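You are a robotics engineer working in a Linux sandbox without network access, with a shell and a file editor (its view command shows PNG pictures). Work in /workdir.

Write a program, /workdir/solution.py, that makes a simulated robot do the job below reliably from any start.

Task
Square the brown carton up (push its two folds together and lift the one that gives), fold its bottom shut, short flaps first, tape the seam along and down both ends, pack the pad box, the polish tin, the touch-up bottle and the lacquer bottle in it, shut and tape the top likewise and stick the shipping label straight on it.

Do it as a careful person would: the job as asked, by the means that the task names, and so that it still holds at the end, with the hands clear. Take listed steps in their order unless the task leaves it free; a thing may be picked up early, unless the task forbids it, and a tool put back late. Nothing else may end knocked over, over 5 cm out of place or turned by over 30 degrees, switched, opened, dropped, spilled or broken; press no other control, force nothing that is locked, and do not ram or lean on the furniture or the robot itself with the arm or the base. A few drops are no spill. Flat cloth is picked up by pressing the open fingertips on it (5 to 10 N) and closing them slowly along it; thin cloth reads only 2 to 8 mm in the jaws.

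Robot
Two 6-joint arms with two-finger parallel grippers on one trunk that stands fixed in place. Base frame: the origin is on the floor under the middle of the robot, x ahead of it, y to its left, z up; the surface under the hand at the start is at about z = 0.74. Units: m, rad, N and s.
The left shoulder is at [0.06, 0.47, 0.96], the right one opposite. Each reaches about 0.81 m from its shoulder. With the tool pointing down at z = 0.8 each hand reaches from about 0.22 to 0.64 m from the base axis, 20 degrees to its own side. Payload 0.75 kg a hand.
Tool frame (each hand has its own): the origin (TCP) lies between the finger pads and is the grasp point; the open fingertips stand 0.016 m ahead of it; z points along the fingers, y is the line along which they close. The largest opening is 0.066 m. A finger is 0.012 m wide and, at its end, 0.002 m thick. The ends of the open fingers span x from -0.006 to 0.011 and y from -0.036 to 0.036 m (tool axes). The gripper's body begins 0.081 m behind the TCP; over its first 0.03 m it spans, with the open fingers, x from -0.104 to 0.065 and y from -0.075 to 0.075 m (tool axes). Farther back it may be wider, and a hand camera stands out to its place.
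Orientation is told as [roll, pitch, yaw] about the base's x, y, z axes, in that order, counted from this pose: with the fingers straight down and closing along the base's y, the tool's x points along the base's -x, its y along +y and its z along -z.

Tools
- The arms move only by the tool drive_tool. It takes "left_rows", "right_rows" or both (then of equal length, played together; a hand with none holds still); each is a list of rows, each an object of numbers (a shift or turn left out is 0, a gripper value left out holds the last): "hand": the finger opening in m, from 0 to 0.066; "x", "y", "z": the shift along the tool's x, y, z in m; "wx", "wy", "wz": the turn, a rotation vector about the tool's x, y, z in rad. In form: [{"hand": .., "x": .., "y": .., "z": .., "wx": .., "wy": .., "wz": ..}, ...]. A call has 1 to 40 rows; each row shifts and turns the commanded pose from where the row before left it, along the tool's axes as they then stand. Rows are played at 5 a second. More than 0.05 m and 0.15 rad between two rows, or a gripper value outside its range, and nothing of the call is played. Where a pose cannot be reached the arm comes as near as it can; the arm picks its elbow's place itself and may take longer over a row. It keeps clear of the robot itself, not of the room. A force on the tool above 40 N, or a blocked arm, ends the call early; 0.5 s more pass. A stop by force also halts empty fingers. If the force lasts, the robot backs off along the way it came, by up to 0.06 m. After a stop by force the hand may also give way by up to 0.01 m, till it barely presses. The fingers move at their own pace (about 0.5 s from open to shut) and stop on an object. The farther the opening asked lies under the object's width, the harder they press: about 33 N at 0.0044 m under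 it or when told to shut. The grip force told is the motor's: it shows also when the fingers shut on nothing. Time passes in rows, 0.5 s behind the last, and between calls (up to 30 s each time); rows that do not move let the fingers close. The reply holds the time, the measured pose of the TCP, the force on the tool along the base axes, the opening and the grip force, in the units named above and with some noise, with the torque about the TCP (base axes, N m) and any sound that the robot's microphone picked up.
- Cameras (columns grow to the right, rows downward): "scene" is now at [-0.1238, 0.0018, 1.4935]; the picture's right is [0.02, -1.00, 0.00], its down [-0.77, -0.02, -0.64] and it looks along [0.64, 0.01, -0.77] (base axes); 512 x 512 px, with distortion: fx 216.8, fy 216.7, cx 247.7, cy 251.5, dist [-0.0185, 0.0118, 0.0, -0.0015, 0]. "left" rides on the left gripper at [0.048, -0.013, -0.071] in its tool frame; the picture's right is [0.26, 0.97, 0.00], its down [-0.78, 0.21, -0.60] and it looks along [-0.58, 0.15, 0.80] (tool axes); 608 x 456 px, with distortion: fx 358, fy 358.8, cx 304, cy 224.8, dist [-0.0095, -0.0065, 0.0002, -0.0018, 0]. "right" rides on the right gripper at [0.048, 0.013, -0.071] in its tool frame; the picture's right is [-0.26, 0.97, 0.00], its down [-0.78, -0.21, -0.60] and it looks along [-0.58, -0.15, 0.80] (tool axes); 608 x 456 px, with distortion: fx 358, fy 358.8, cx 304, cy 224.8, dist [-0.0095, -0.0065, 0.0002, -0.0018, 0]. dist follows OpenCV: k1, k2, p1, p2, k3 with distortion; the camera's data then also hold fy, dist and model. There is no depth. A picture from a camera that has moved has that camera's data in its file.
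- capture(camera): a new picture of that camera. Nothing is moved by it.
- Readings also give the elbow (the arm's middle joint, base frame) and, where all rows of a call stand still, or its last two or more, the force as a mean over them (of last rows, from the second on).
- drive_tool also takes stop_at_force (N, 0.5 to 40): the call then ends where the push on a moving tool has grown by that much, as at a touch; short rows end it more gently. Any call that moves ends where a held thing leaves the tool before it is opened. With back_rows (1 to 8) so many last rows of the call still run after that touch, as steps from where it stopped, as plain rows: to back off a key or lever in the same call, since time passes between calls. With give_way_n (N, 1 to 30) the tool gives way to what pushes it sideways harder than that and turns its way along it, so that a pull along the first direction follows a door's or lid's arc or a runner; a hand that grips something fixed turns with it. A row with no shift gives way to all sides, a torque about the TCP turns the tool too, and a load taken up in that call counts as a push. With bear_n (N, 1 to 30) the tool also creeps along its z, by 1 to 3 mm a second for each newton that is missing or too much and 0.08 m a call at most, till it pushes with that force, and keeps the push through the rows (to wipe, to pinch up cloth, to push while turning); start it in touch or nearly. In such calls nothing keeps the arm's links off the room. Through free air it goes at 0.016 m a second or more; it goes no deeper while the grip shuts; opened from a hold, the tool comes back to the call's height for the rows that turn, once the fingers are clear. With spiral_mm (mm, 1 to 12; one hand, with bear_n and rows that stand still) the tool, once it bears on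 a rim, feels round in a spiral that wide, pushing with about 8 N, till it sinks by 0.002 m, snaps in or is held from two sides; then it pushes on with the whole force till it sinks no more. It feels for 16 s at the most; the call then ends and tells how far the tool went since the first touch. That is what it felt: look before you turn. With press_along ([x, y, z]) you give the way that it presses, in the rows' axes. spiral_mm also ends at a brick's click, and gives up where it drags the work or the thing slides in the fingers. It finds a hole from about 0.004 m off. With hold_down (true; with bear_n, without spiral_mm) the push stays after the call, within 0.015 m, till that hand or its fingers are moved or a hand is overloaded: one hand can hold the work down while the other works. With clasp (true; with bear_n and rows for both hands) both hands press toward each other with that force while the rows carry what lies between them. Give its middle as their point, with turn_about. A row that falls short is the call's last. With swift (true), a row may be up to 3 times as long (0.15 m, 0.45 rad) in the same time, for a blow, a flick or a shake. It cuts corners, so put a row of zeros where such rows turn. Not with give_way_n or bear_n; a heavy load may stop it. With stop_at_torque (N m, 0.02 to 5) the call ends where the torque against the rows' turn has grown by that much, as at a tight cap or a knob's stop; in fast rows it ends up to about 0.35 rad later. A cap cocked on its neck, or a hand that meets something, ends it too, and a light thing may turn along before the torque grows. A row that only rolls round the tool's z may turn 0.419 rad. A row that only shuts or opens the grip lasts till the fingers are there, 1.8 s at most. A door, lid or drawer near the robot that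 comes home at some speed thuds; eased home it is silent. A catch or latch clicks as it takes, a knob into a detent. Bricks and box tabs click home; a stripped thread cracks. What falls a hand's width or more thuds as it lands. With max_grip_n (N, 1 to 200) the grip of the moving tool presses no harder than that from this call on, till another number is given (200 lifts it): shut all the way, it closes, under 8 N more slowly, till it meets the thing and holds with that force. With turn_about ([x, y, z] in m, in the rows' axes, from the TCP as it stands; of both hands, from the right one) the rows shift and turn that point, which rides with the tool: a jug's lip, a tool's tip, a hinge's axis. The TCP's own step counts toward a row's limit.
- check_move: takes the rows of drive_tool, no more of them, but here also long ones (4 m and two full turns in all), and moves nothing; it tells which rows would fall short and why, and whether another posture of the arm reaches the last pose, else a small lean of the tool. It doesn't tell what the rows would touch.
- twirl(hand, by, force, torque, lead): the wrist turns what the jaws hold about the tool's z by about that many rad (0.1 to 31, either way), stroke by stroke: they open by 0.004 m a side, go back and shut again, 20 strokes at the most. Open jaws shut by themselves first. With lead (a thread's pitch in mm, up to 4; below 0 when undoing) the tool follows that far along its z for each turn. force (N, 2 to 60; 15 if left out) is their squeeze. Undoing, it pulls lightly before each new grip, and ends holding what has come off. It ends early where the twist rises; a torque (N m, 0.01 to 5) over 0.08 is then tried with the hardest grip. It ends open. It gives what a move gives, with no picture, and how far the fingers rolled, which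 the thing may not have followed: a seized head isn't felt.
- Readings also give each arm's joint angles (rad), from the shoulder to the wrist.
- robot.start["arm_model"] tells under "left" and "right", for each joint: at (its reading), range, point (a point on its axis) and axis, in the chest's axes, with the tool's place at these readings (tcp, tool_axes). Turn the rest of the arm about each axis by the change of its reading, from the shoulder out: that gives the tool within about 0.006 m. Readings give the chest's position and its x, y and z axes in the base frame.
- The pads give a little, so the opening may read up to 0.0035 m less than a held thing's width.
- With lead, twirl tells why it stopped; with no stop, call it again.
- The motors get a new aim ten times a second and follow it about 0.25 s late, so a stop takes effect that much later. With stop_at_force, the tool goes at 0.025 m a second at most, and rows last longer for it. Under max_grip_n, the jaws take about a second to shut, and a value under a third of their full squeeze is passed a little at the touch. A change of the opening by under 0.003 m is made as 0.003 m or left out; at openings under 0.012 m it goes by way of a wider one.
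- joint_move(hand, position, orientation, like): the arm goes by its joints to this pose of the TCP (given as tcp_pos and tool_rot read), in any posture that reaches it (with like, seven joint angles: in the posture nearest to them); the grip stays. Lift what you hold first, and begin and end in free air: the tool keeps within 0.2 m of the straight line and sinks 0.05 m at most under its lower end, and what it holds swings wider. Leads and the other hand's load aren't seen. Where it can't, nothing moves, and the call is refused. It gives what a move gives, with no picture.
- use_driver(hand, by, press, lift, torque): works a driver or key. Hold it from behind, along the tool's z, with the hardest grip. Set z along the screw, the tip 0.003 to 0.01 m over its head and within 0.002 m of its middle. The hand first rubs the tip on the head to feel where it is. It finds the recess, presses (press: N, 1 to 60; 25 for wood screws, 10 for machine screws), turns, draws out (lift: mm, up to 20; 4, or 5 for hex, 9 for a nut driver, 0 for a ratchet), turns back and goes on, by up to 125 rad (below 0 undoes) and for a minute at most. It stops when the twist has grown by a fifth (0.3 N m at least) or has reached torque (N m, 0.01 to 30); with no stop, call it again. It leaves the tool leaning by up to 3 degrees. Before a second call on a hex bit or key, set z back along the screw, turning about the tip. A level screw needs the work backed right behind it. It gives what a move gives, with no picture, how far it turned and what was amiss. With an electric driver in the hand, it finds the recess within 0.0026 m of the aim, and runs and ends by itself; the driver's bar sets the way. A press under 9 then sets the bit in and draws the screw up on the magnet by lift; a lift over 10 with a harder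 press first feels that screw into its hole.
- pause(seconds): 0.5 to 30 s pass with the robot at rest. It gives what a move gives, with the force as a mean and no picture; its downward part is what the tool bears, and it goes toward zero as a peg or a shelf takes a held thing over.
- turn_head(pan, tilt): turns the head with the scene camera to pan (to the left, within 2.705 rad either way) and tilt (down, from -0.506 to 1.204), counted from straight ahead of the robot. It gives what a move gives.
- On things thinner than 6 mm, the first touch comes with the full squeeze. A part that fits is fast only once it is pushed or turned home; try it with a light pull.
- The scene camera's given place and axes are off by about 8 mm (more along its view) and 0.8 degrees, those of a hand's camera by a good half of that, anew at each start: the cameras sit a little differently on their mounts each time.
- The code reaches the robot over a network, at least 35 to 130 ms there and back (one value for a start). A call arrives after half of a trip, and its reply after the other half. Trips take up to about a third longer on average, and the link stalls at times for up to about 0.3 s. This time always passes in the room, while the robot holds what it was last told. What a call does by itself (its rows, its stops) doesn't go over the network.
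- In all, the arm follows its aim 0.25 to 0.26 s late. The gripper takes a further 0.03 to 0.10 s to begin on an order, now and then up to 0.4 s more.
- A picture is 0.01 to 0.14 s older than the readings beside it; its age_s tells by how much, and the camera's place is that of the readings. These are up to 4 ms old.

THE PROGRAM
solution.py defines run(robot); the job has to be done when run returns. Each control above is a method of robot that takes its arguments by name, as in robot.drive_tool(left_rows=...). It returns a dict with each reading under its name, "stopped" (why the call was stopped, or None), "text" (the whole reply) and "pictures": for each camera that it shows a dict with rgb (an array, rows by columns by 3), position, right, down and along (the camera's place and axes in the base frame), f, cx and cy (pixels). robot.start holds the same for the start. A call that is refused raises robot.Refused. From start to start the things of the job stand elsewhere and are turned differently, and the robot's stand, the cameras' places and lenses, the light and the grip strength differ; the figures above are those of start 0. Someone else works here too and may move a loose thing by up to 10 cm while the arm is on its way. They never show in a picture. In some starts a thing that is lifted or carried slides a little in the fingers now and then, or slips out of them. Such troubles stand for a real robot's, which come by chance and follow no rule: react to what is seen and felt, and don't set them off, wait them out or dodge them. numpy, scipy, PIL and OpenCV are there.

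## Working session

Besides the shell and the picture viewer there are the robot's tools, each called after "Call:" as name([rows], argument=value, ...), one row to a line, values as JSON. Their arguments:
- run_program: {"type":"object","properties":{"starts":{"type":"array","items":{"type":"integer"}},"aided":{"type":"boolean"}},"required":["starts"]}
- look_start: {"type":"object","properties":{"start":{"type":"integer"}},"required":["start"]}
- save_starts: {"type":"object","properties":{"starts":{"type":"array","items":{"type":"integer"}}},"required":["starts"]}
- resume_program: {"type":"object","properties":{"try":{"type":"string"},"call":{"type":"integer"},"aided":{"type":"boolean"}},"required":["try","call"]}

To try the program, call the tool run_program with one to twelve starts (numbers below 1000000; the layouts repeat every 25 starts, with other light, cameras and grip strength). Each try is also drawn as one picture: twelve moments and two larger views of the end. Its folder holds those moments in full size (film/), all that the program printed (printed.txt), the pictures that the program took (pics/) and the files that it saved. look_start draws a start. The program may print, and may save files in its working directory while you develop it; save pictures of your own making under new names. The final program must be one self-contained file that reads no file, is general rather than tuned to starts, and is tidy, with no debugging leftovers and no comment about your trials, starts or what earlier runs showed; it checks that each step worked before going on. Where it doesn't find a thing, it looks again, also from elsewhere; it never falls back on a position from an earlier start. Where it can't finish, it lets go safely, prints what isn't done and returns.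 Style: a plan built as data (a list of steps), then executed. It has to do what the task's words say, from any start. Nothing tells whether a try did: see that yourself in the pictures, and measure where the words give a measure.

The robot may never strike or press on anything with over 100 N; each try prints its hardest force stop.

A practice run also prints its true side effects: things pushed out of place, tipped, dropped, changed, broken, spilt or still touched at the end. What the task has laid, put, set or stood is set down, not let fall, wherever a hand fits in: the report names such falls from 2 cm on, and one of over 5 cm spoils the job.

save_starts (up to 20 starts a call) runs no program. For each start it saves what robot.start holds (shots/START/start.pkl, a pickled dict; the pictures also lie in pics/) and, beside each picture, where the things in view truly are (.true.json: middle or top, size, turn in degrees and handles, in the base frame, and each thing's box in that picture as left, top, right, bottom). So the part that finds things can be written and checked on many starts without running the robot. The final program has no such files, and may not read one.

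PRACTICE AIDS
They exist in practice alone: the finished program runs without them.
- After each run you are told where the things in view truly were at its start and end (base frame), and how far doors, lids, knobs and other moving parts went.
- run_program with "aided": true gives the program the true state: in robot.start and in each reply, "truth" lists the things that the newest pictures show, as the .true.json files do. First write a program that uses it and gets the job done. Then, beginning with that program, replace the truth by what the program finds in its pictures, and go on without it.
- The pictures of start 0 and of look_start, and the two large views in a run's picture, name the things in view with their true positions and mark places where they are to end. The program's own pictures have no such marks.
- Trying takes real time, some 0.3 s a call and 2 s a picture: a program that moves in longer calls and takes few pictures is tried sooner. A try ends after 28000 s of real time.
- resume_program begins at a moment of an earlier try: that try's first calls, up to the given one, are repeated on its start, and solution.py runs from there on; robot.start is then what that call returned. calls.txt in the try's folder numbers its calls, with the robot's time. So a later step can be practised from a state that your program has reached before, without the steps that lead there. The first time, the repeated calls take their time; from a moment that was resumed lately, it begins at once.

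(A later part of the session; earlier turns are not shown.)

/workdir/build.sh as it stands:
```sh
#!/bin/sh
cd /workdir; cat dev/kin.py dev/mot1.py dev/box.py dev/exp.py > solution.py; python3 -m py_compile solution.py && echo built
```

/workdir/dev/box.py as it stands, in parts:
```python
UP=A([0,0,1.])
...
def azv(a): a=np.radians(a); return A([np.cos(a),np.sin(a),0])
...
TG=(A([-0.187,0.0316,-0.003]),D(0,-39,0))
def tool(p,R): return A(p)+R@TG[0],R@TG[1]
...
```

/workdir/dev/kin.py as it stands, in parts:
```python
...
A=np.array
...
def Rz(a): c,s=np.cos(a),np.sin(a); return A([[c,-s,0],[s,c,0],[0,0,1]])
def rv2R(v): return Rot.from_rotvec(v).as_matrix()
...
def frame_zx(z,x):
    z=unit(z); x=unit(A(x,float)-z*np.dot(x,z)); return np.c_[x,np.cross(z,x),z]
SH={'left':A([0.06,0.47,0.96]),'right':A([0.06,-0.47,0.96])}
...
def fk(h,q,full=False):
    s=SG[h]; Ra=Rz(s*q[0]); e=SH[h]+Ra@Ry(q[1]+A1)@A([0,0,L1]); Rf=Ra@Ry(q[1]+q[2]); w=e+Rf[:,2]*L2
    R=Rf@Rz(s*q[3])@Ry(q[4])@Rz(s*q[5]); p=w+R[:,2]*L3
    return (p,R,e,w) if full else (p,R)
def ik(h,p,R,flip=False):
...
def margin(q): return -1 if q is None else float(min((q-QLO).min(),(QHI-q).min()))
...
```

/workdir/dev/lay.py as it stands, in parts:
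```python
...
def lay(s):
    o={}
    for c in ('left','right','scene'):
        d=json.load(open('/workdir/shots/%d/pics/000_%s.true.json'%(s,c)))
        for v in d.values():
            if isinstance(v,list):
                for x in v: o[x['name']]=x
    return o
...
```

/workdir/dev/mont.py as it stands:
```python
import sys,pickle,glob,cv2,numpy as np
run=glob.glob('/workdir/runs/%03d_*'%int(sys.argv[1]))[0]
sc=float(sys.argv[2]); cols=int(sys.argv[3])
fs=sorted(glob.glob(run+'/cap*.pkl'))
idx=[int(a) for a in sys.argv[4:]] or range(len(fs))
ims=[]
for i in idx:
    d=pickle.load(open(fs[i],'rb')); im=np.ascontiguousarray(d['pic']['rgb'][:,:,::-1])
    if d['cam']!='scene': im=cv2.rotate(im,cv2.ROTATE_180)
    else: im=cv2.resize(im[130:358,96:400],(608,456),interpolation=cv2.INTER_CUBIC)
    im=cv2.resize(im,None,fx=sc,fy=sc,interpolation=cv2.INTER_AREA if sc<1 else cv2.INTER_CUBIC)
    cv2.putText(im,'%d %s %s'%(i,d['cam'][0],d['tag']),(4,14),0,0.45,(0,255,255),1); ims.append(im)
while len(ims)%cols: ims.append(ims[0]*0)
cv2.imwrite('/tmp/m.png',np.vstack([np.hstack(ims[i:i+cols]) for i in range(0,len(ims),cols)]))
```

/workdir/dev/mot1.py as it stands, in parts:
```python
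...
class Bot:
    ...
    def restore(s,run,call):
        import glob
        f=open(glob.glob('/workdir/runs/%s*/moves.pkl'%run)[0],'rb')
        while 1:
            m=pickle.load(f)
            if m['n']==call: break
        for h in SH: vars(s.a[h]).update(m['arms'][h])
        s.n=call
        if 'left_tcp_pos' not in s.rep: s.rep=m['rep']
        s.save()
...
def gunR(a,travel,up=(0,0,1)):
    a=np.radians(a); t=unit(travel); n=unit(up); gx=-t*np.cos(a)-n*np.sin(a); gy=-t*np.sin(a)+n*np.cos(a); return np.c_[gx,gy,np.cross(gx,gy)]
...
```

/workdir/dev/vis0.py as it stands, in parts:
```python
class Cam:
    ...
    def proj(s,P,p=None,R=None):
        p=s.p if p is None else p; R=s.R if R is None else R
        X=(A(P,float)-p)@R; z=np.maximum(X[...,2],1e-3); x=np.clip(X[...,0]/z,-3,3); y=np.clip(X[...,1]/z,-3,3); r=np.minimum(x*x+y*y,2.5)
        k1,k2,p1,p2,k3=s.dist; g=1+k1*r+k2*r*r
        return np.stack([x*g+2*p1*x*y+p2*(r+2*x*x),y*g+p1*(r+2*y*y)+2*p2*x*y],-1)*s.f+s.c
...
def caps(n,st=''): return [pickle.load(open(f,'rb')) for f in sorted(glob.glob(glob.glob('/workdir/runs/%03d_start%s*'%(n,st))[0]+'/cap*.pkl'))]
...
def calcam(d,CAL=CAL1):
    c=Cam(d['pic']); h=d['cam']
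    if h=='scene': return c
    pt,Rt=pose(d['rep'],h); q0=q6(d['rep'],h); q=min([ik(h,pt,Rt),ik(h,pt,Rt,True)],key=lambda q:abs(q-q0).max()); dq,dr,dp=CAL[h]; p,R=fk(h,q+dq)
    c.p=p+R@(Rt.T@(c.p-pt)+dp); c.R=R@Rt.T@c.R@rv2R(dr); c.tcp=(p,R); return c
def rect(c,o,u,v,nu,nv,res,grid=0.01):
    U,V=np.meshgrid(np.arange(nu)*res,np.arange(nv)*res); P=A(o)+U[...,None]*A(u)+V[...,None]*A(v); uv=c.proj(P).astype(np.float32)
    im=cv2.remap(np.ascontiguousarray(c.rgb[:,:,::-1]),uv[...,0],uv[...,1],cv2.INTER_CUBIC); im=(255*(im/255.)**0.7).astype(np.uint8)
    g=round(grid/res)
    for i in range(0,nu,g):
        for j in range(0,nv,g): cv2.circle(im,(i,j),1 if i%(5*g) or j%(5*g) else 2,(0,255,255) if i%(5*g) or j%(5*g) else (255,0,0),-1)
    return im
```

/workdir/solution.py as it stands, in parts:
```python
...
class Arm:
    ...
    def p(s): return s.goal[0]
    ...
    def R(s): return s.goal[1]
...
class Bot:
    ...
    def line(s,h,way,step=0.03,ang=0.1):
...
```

View /tmp/m.png

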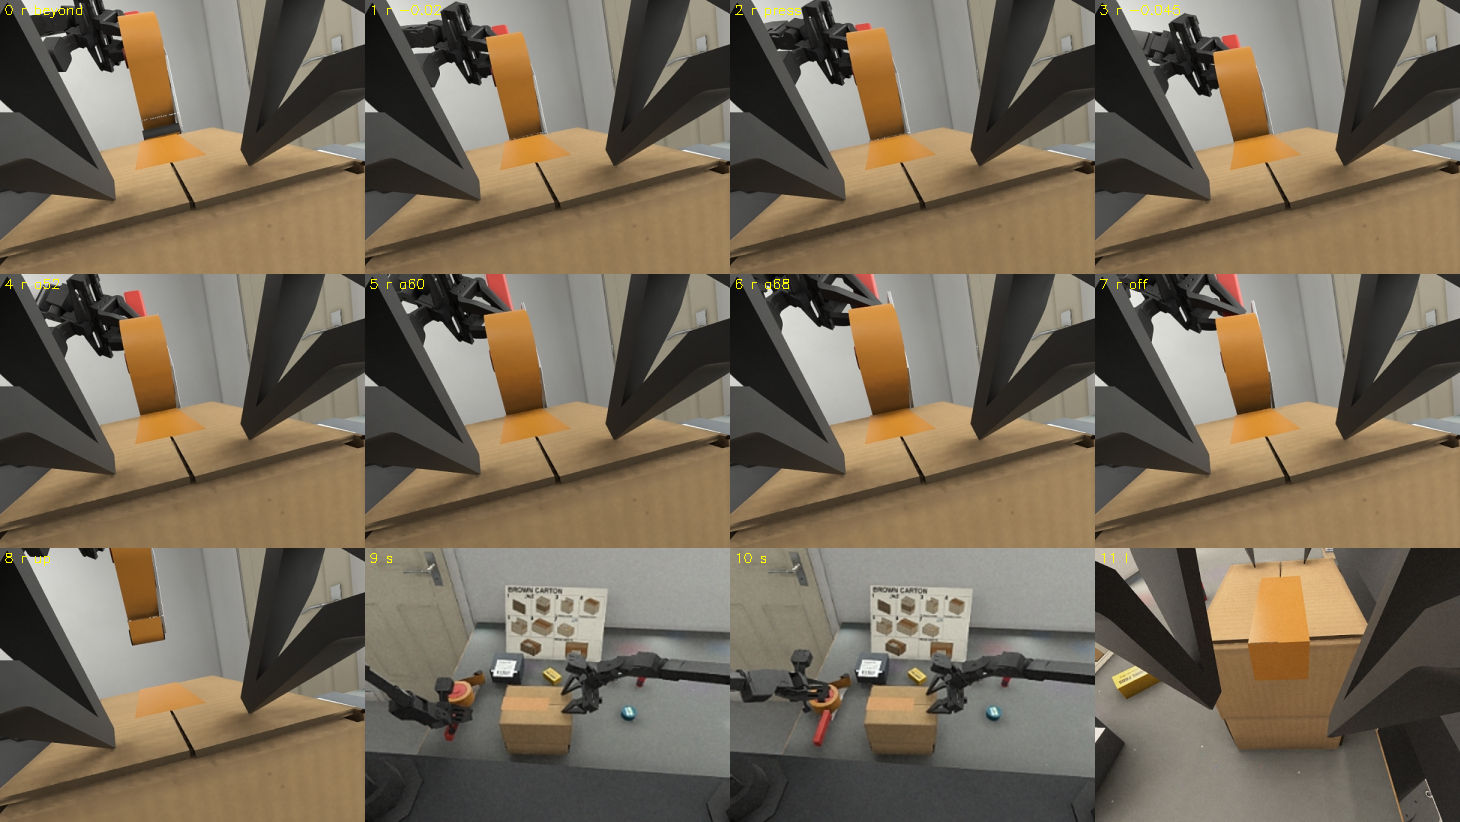

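```bash
cd /workdir
cat dev/lay.py; cat > /tmp/t2.py <<'E'
import sys; sys.path.insert(0,'dev')
from lay import lay
import numpy as np, cv2
S=230
def px(p): return (int(160-p[1]*S),int(200-(p[0]-0.0)*S))
ims=[]
for s in range(25):
    t=lay(s); im=np.full((190,290,3),255,np.uint8)
    cv2.line(im,px((0.19,0.6)),px((0.19,-0.6)),(0,0,0)); cv2.line(im,px((0.19,0)),px((0.8,0)),(200,200,200)); cv2.line(im,px((0.5,0.6)),px((0.5,-0.6)),(200,200,200))
    def box(c,sz,yaw,col,th=-1):
        a=np.radians(yaw); R=np.array([[np.cos(a),-np.sin(a)],[np.sin(a),np.cos(a)]])
        P=[px(np.array(c[:2])+R@np.array([i*sz[0]/2,j*sz[1]/2])) for i,j in((1,1),(1,-1),(-1,-1),(-1,1))]
        cv2.fillPoly(im,[np.array(P)],col)
    for n,x in t.items():
        if n=='brown carton':
            a=np.radians(x['yaw']); box(np.array(x['centre'][:2])+0.07*np.array([np.cos(a),np.sin(a)]),(0.346,0.241),x['yaw'],(120,170,210))
    for n,col in (('label feeder',(60,60,60)),('shipping label',(220,220,220)),('red tape gun',(0,0,200)),('pad box',(0,200,230)),('polish tin',(160,160,0)),('touch-up bottle',(0,0,255)),('lacquer bottle',(200,0,200))):
        if n in t: box(t[n]['centre'],t[n]['size'],t[n]['yaw'],col)
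    cv2.putText(im,str(s),(4,14),0,0.5,(0,0,0),1); cv2.rectangle(im,(0,0),(289,189),(0,0,0)); ims.append(im)
cv2.imwrite('/tmp/m.png',np.vstack([np.hstack(ims[i:i+5]) for i in range(0,25,5)]))
E
python3 /tmp/t2.py
```

```text
import json,glob,numpy as np,cv2
def lay(s):
    o={}
    for c in ('left','right','scene'):
        d=json.load(open('/workdir/shots/%d/pics/000_%s.true.json'%(s,c)))
        for v in d.values():
            if isinstance(v,list):
                for x in v: o[x['name']]=x
    return o
if __name__=='__main__':
    ims=[]
    for s in range(25):
        o=lay(s); im=np.full((210,345,3),255,np.uint8)
        P=lambda x,y:(int((0.65-y)*300),int((0.85-x)*300))
        def box(c,yaw,x0,x1,y0,y1,col):
            a=np.radians(yaw); R=np.array([[np.cos(a),-np.sin(a)],[np.sin(a),np.cos(a)]])
            cv2.fillPoly(im,[np.array([P(*(c[:2]+R@p)) for p in ([x0,y0],[x1,y0],[x1,y1],[x0,y1])])],col)
        for x in np.arange(.2,.81,.1): cv2.line(im,P(x,.65),P(x,-.5),(230,230,230))
        for y in np.arange(-.5,.61,.1): cv2.line(im,P(.15,y),P(.85,y),(230,230,230) if abs(y)>.01 else (150,150,150))
        for n,x in o.items():
            if 'size' not in x or 'centre' not in x: continue
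            c=np.array(x['centre']); a,b=x['size'][0]/2,x['size'][1]/2
            if n=='brown carton': box(c,x['yaw'],-.1,.24,-.121,.121,(120,180,220))
            elif n=='red tape gun': box(c,x['yaw'],-.153,-.02,-.029,-.009,(0,0,255)); box(c,x['yaw'],-.02,.09,-.05,.062,(0,140,255)); box(c,x['yaw'],.09,.153,-.062,-.025,(0,140,255))
            else: box(c,x['yaw'],-a,a,-b,b,{'pad box':(0,220,220),'polish tin':(160,160,0),'touch-up bottle':(0,0,200),'lacquer bottle':(200,0,200),'shipping label':(0,200,0)}.get(n,(60,60,60)))
        cv2.putText(im,str(s),(3,14),0,.5,0); cv2.rectangle(im,(0,0),(344,209),0); ims.append(im)
    cv2.imwrite('/tmp/m.png',np.vstack([np.hstack(ims[i:i+5]) for i in range(0,25,5)]))
```

View /tmp/m.png

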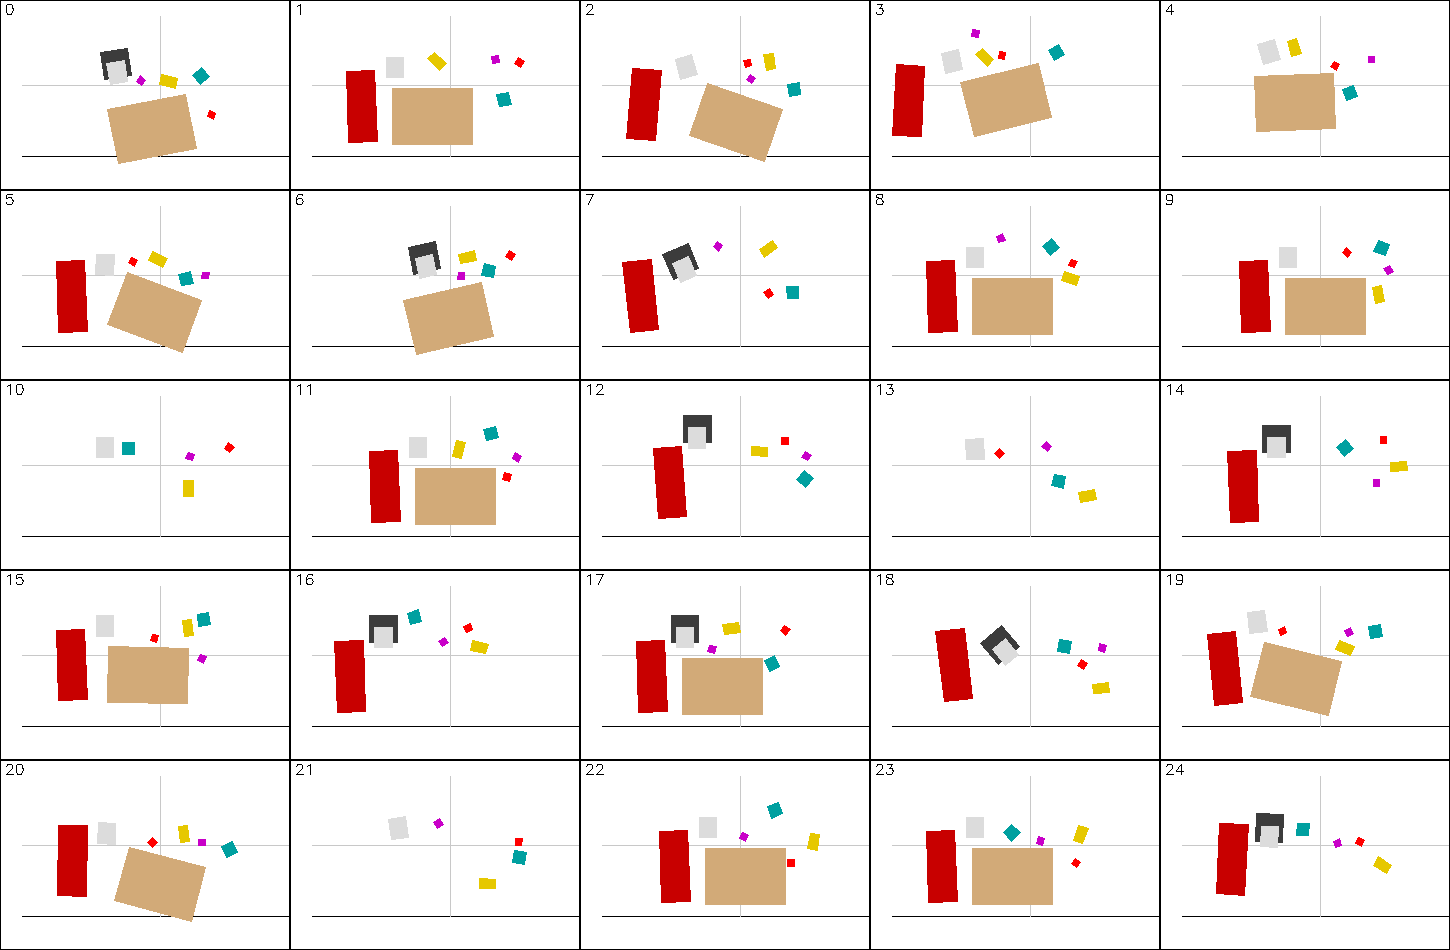

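```bash
cd /workdir; cat dev/vis0.py; for r in 013 014 015 016; do ls runs/${r}_start1/cap*.pkl | wc -l; done; python3 dev/mont.py 15 0.6 4
```

```text
class Cam:
    def __init__(s,pic):
        s.rgb=pic['rgb']; s.p=A(pic['position'],float); M=np.c_[pic['right'],pic['down'],pic['along']]
        U,_,V=np.linalg.svd(M); s.R=U@V; s.f=A([pic['f'],pic['fy']]); s.c=A([pic['cx'],pic['cy']]); s.dist=A(pic['dist'],float)
        s.K=A([[s.f[0],0,s.c[0]],[0,s.f[1],s.c[1]],[0,0,1]])
    def proj(s,P,p=None,R=None):
        p=s.p if p is None else p; R=s.R if R is None else R
        X=(A(P,float)-p)@R; z=np.maximum(X[...,2],1e-3); x=np.clip(X[...,0]/z,-3,3); y=np.clip(X[...,1]/z,-3,3); r=np.minimum(x*x+y*y,2.5)
        k1,k2,p1,p2,k3=s.dist; g=1+k1*r+k2*r*r
        return np.stack([x*g+2*p1*x*y+p2*(r+2*x*x),y*g+p1*(r+2*y*y)+2*p2*x*y],-1)*s.f+s.c
    def ray(s,uv):
        n=cv2.undistortPoints(A(uv,float).reshape(-1,1,2),s.K,s.dist).reshape(-1,2); return np.c_[n,np.ones(len(n))]@s.R.T
    def onz(s,uv,z):
        d=s.ray(uv); return s.p+d*((z-s.p[2])/d[:,2])[:,None]
def loadall(f):
    o=[];f=open(f,'rb')
    while 1:
        try:o.append(pickle.load(f))
        except EOFError: return o
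import glob
def caps(n,st=''): return [pickle.load(open(f,'rb')) for f in sorted(glob.glob(glob.glob('/workdir/runs/%03d_start%s*'%(n,st))[0]+'/cap*.pkl'))]
np.set_printoptions(suppress=True,linewidth=200)
CAL1={'left':(np.radians([-0.2,-0.1,0.5,0.2,-0.9,-3.2]),np.radians([-0.1,0.2,0.6]),A([-2,-2,8])*1e-3),'right':(np.radians([1.0,0.1,-0.3,-2.9,-0.2,-1.5]),np.radians([-0.5,0.6,0.1]),A([2,-2,-2])*1e-3)}
def calcam(d,CAL=CAL1):
    c=Cam(d['pic']); h=d['cam']
    if h=='scene': return c
    pt,Rt=pose(d['rep'],h); q0=q6(d['rep'],h); q=min([ik(h,pt,Rt),ik(h,pt,Rt,True)],key=lambda q:abs(q-q0).max()); dq,dr,dp=CAL[h]; p,R=fk(h,q+dq)
    c.p=p+R@(Rt.T@(c.p-pt)+dp); c.R=R@Rt.T@c.R@rv2R(dr); c.tcp=(p,R); return c
def rect(c,o,u,v,nu,nv,res,grid=0.01):
    U,V=np.meshgrid(np.arange(nu)*res,np.arange(nv)*res); P=A(o)+U[...,None]*A(u)+V[...,None]*A(v); uv=c.proj(P).astype(np.float32)
    im=cv2.remap(np.ascontiguousarray(c.rgb[:,:,::-1]),uv[...,0],uv[...,1],cv2.INTER_CUBIC); im=(255*(im/255.)**0.7).astype(np.uint8)
    g=round(grid/res)
    for i in range(0,nu,g):
        for j in range(0,nv,g): cv2.circle(im,(i,j),1 if i%(5*g) or j%(5*g) else 2,(0,255,255) if i%(5*g) or j%(5*g) else (255,0,0),-1)
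    return im
4
5
0
5ls: cannot access 'runs/015_start1/cap*.pkl': No such file or directory
Traceback (most recent call last):
  File "/workdir/dev/mont.py", line 14, in <module>
    cv2.imwrite('/tmp/m.png',np.vstack([np.hstack(ims[i:i+cols]) for i in range(0,len(ims),cols)]))
                             ~~~~~~~~~^^^^^^^^^^^^^^^^^^^^^^^^^^^^^^^^^^^^^^^^^^^^^^^^^^^^^^^^^^^^
ValueError: need at least one array to concatenate
```

View /tmp/m.png

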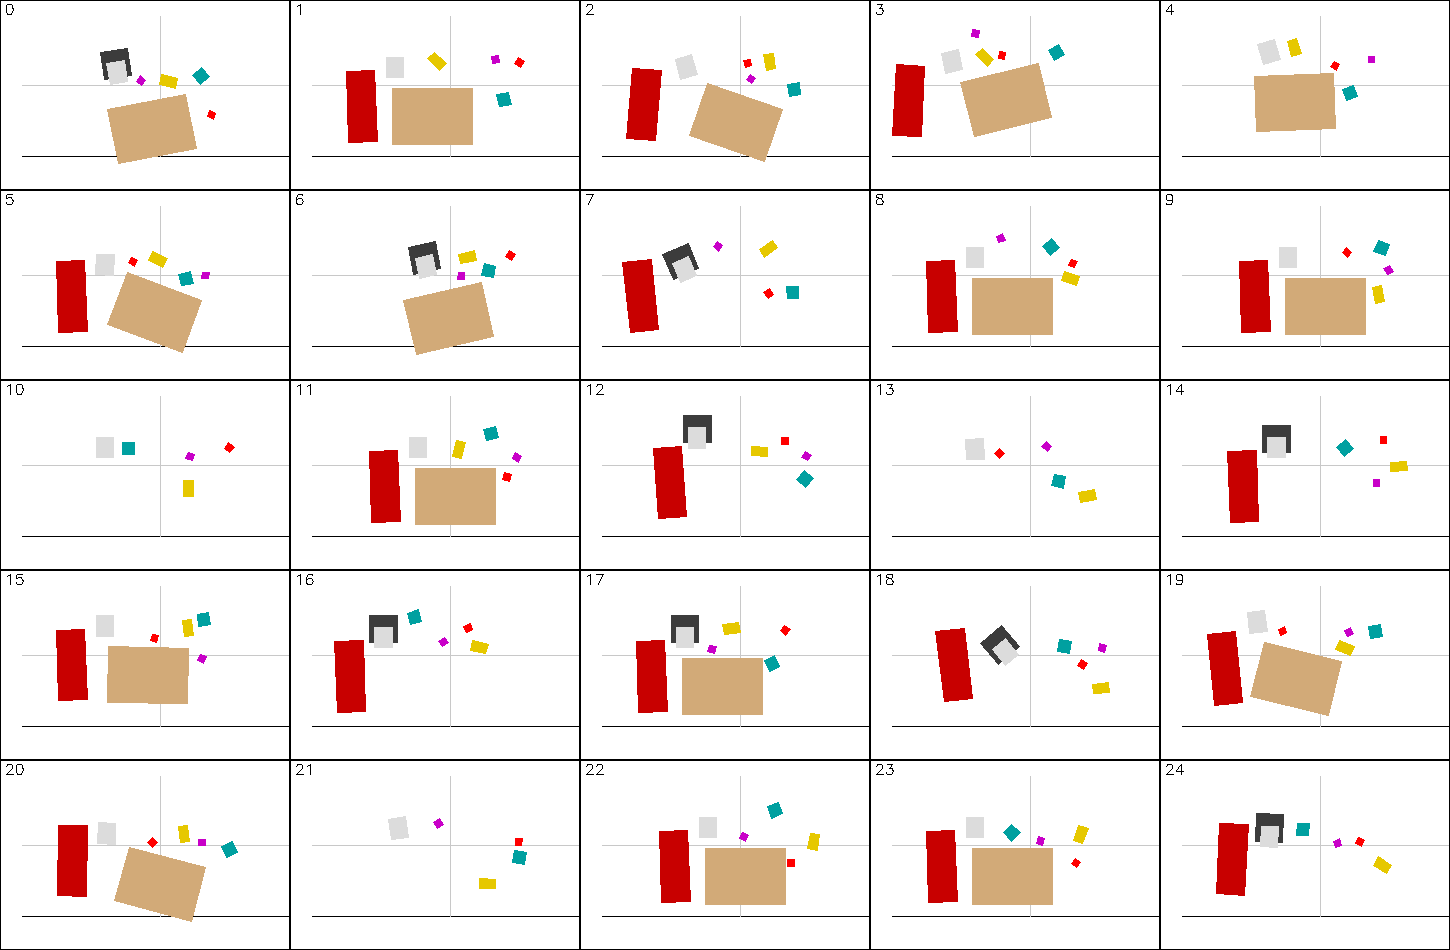

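```bash
cd /workdir; python3 dev/mont.py 14 0.8 3
```

```text
(no output)
```

View /tmp/m.png

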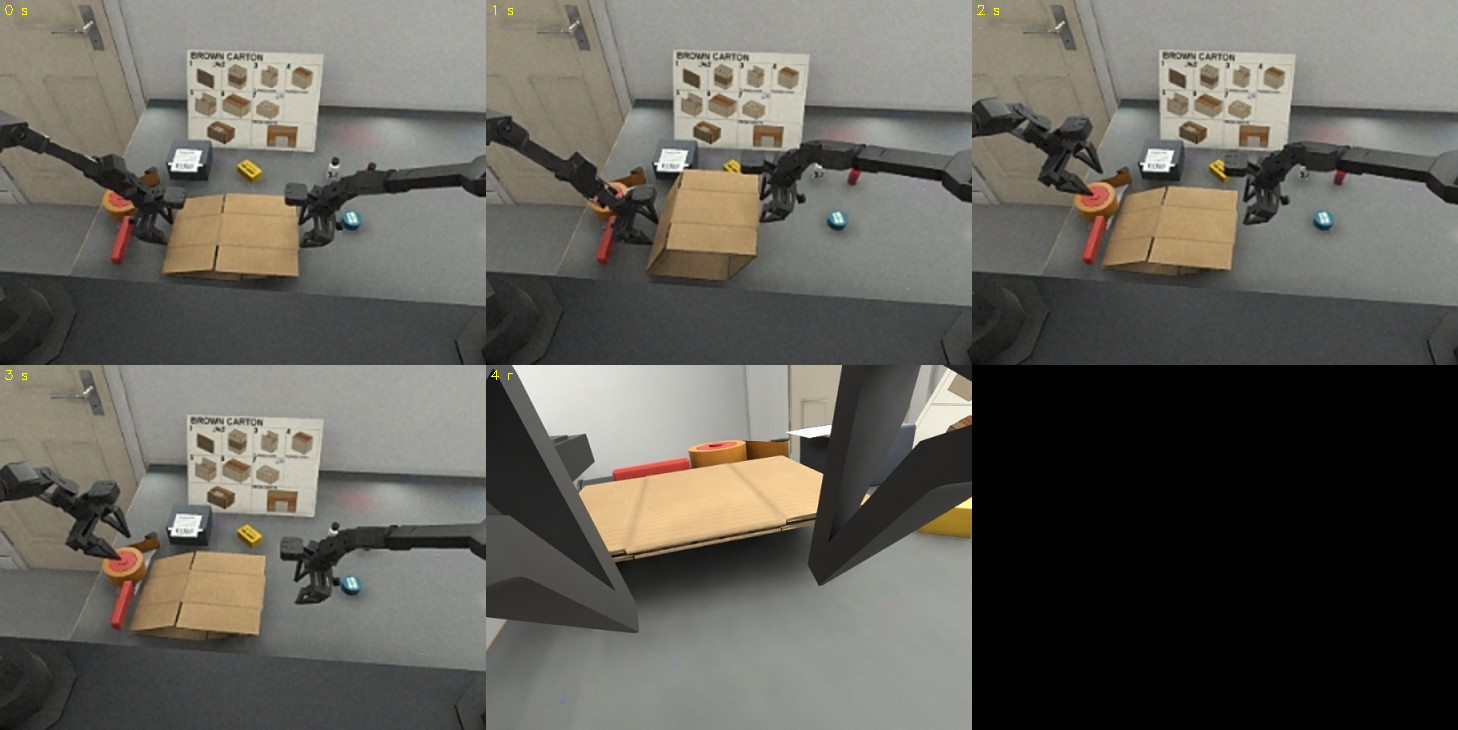

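```bash
cd /workdir; cat > /tmp/t3.py <<'E'
exec(open('dev/kin.py').read()+open('dev/vis0.py').read())
G=Rz(np.radians(2)); o=A([0.406,0.384,0.769])-G@[-.1415,.0505,0]
ims=[]
for n in (3,4,5,6,7,8,9,10,11,12,13,16):
    try: cs=caps(n,1)
    except Exception as e: continue
    for i,d in enumerate(cs):
        if d['cam']!='left' or 'left_tcp_pos' not in d['rep']: continue
        c=calcam(d); P=o+A([G@v for v in ([0,0,0],[-.1,.06,0],[-.2,.03,0])]); uv=c.proj(P)
        if ((uv>0)&(uv<[608,456])).all() and ((P-c.p)@c.R[:,2]>0).all():
            print(n,i,np.round(c.p,2)); im=rect(c,o+G@[-0.31,0.13,-0.027],G[:,0],-G[:,1],680,340,0.0005); cv2.putText(im,'%d %d'%(n,i),(4,14),0,0.5,(0,255,255)); ims.append(im)
ims=ims[:4]
while len(ims)%2: ims.append(ims[0]*0)
cv2.imwrite('/tmp/m.png',np.vstack([np.hstack(ims[i:i+2]) for i in range(0,len(ims),2)]))
E
python3 /tmp/t3.py
```

```text
5 1 [0.43 0.38 1.  ]
5 2 [0.52 0.48 0.89]
5 4 [0.48 0.21 0.95]
5 5 [0.48 0.21 0.95]
5 7 [0.62 0.51 1.08]
8 16 [ 0.24 -0.03  1.02]
16 0 [0.29 0.35 0.84]
16 1 [0.29 0.35 0.8 ]
```

View /tmp/m.png

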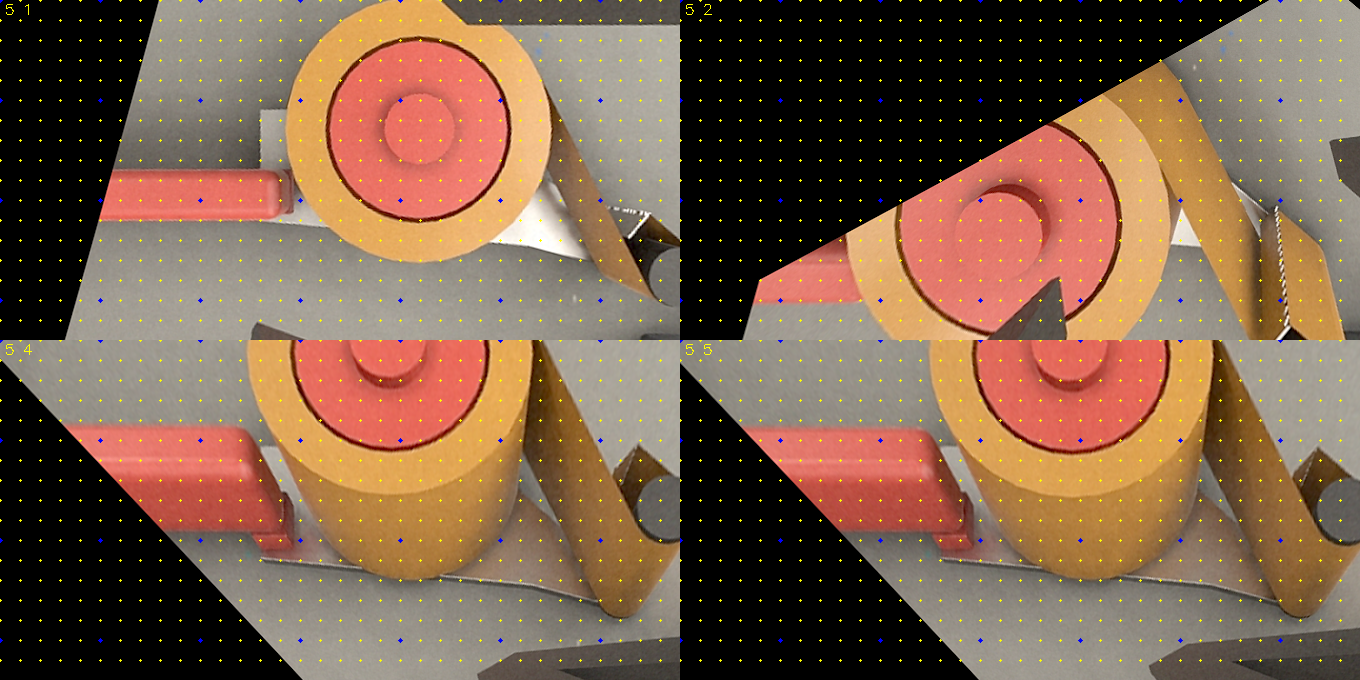

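```bash
cd /workdir; cat > dev/col.py <<'E'
def hand_balls(o):
    f=[(x,s*(o/2+y),z,r) for s in (-1,1) for x,y,z,r in ((.001,.002,.008,.009),(.003,.006,-.012,.013),(.003,.011,-.037,.019),(0,.016,-.065,.026))]
    return A(f+[(0,y,-.099,.027) for y in (-.055,-.018,.018,.055)]+[(.045,0,-.082,.03),(-.08,0,-.108,.036),(-.045,0,-.135,.03),(0,0,-.135,.04),(0,0,-.17,.038),(0,0,-.2,.042)])
GUNB=A([(0,0,z,.018) for z in (-.014,.014)]+[(-.012,.018,z,.018) for z in (-.014,.014)]+[(-.035,.03,z,.024) for z in (-.012,.012)]+[(-.1047+.027*np.cos(a),.0597+.027*np.sin(a),0,.036) for a in np.arange(6)*np.pi/3]+[(x,.0316,0,.02) for x in np.linspace(-.17,-.283,5)])
def balls(h,q,o=0.066,held=None):
    p,R,e,w=fk(h,q,True); B=hand_balls(o)
    if held is not None: B=np.r_[B,held]
    arm=[(*(w+(e-w)*k),r) for k,r in ((.15,.04),(.33,.04),(.5,.04),(.67,.04),(.84,.045),(1,.055))]+[(*(e+(SH[h]-e)*k),.05) for k in (.25,.5,.75)]
    return np.r_[np.c_[p+B[:,:3]@R.T,B[:,3]],arm]
def gap(B,C): return (np.linalg.norm(B[:,None,:3]-C[None,:,:3],axis=2)-B[:,None,3]-C[None,:,3]).min()
def boxgap(B,c,R,half):
    d=np.abs((B[:,:3]-c)@R)-half; return (np.linalg.norm(np.maximum(d,0),axis=1)+np.minimum(d.max(1),0)-B[:,3]).min()
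def reach(h,p,R): return 0.606-np.linalg.norm(p-R[:,2]*L3-SH[h])
GUNH=np.c_[(GUNB[:,:3]-TG[0])@TG[1],GUNB[:,3]]
E
cat > /tmp/t4.py <<'E'
exec(open('dev/kin.py').read()+open('dev/mot1.py').read()+open('dev/box.py').read()+open('dev/col.py').read())
import itertools
def hold(c,az,s,psi,lam,roll):
    d=azv(az+psi); l=np.radians(lam); R=frame_zx(d*np.sin(l)-UP*np.cos(l),-d*np.cos(l)-UP*np.sin(l)); R=rv2R(d*np.radians(roll))@R
    return c+azv(az)*s-R@[0.005,0,0.016],R
for top in (0.9145,0.847):
 for az in (0,15,30,45,60):
  for cx,cy in ((0.33,-0.03),(0.33,0.02),(0.33,0.06),(0.36,-0.03),(0.36,0.02)):
    c=A([cx,cy,top]); t=azv(az); G=[]; rl=1; ml=9; q5=9
    path=[(-.125,-.045,88),(-.115,-.045,88),(-.115,0.0,88),(-.105,.012,88),(-.08,.012,88),(0,.012,65),(.1,.012,44),(.125,.0,44),(.115,-.045,44),(.115,-.045,55)]
    ok=1
    for i,(s,dz,a) in enumerate(path):
        p,R=tool(c+t*s+UP*dz,gunR(a,t)); q=ik('left',p,R); rl=min(rl,reach('left',p,R))
        if q is None: ok=0; break
        ml=min(ml,margin(q)); q5=min(q5,q[4])
        if i<5: G.append(balls('left',q,0.022,GUNH))
    if not ok: print(top,az,cx,cy,'left no'); continue
    G=np.vstack(G); best=(-1,)
    for s,psi,lam in itertools.product((0,0.02,0.04,0.06),(0,15,30),(0,10,20,30)):
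        p,R=hold(c+0.0*UP,az,s,psi,lam,0); q=ik('right',p,R)
        if q is None or margin(q)<0.05: continue
        r=reach('right',p+0.055*UP,R); g=gap(balls('right',q),G); sc=min(r,g)
        if sc>best[0]: best=(sc,s,psi,lam,round(r,3),round(g,3),round(margin(q),2))
    print(top,az,cx,cy,'L reach %.3f marg %.2f q5 %.2f'%(rl,ml,q5),'R',best[1:])
E
python3 /tmp/t4.py | sed 's/np.float64//g'
```

```text
0.9145 0 0.33 -0.03 left no
0.9145 0 0.33 0.02 left no
0.9145 0 0.33 0.06 left no
0.9145 0 0.36 -0.03 left no
0.9145 0 0.36 0.02 left no
0.9145 15 0.33 -0.03 left no
0.9145 15 0.33 0.02 left no
0.9145 15 0.33 0.06 left no
0.9145 15 0.36 -0.03 left no
0.9145 15 0.36 0.02 left no
0.9145 30 0.33 -0.03 L reach 0.051 marg 0.22 q5 0.60 R (0.06, 30, 20, (0.061), (0.018), 0.67)
0.9145 30 0.33 0.02 L reach 0.067 marg 0.31 q5 0.53 R (0.06, 30, 20, (0.023), (0.022), 0.5)
0.9145 30 0.33 0.06 L reach 0.078 marg 0.27 q5 0.49 R (0.06, 30, 30, (0.028), (0.02), 0.49)
0.9145 30 0.36 -0.03 L reach 0.025 marg 0.23 q5 0.59 R (0.06, 30, 20, (0.045), (0.014), 0.6)
0.9145 30 0.36 0.02 L reach 0.041 marg 0.19 q5 0.51 R (0.06, 30, 30, (0.045), (0.016), 0.57)
0.9145 45 0.33 -0.03 L reach 0.044 marg 0.10 q5 0.54 R (0.06, 30, 30, (0.089), (0.004), 0.74)
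0.9145 45 0.33 0.02 L reach 0.087 marg -0.07 q5 0.54 R (0.06, 30, 30, (0.051), (0.005), 0.59)
0.9145 45 0.33 0.06 L reach 0.119 marg 0.04 q5 0.57 R (0.06, 30, 30, (0.019), (0.007), 0.44)
0.9145 45 0.36 -0.03 L reach 0.040 marg 0.01 q5 0.58 R (0.06, 30, 30, (0.072), (0.001), 0.68)
0.9145 45 0.36 0.02 L reach 0.081 marg -0.02 q5 0.58 R (0.06, 30, 30, (0.035), (0.003), 0.52)
0.9145 60 0.33 -0.03 left no
0.9145 60 0.33 0.02 L reach 0.042 marg 0.51 q5 0.44 R (0.02, 30, 30, (0.076), (-0.013), 0.69)
0.9145 60 0.33 0.06 L reach 0.076 marg 0.57 q5 0.47 R (0.02, 30, 30, (0.045), (-0.009), 0.57)
0.9145 60 0.36 -0.03 left no
0.9145 60 0.36 0.02 L reach 0.037 marg 0.51 q5 0.48 R (0.02, 30, 30, (0.059), (-0.017), 0.63)
0.847 0 0.33 -0.03 left no
0.847 0 0.33 0.02 left no
0.847 0 0.33 0.06 left no
0.847 0 0.36 -0.03 left no
0.847 0 0.36 0.02 left no
0.847 15 0.33 -0.03 left no
0.847 15 0.33 0.02 L reach 0.003 marg -0.02 q5 0.20 R (0.06, 30, 20, (0.051), (0.036), 0.47)
0.847 15 0.33 0.06 L reach 0.017 marg 0.12 q5 0.18 R (0.06, 30, 30, (0.054), (0.024), 0.45)
0.847 15 0.36 -0.03 left no
0.847 15 0.36 0.02 left no
0.847 30 0.33 -0.03 L reach 0.071 marg 0.45 q5 0.43 R (0.06, 30, 30, (0.121), (0.017), 0.68)
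0.847 30 0.33 0.02 L reach 0.088 marg 0.44 q5 0.35 R (0.06, 30, 20, (0.044), (0.022), 0.44)
0.847 30 0.33 0.06 L reach 0.098 marg 0.40 q5 0.31 R (0.06, 30, 30, (0.048), (0.02), 0.43)
0.847 30 0.36 -0.03 L reach 0.044 marg 0.32 q5 0.40 R (0.06, 30, 30, (0.104), (0.015), 0.62)
0.847 30 0.36 0.02 L reach 0.060 marg 0.28 q5 0.32 R (0.06, 30, 20, (0.028), (0.019), 0.37)
0.847 45 0.33 -0.03 L reach 0.074 marg -0.08 q5 0.34 R (0.06, 30, 30, (0.111), (0.005), 0.65)
0.847 45 0.33 0.02 L reach 0.119 marg 0.16 q5 0.35 R (0.06, 30, 30, (0.071), (0.007), 0.52)
0.847 45 0.33 0.06 L reach 0.155 marg 0.35 q5 0.39 R (0.06, 30, 30, (0.039), (0.007), 0.38)
0.847 45 0.36 -0.03 L reach 0.069 marg 0.01 q5 0.39 R (0.06, 30, 30, (0.093), (0.002), 0.59)
0.847 45 0.36 0.02 L reach 0.114 marg 0.25 q5 0.40 R (0.06, 30, 30, (0.055), (0.004), 0.45)
0.847 60 0.33 -0.03 L reach 0.024 marg 0.44 q5 0.30 R (0, 30, 30, (0.155), (-0.018), 0.78)
0.847 60 0.33 0.02 L reach 0.071 marg 0.66 q5 0.28 R (0.06, 30, 30, (0.059), (-0.013), 0.47)
0.847 60 0.33 0.06 L reach 0.107 marg 0.68 q5 0.24 R (0.02, 30, 30, (0.065), (-0.009), 0.49)
0.847 60 0.36 -0.03 L reach 0.020 marg 0.41 q5 0.33 R (0, 30, 30, (0.136), (-0.018), 0.72)
0.847 60 0.36 0.02 L reach 0.066 marg 0.64 q5 0.27 R (0.02, 30, 30, (0.08), (-0.017), 0.55)
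```

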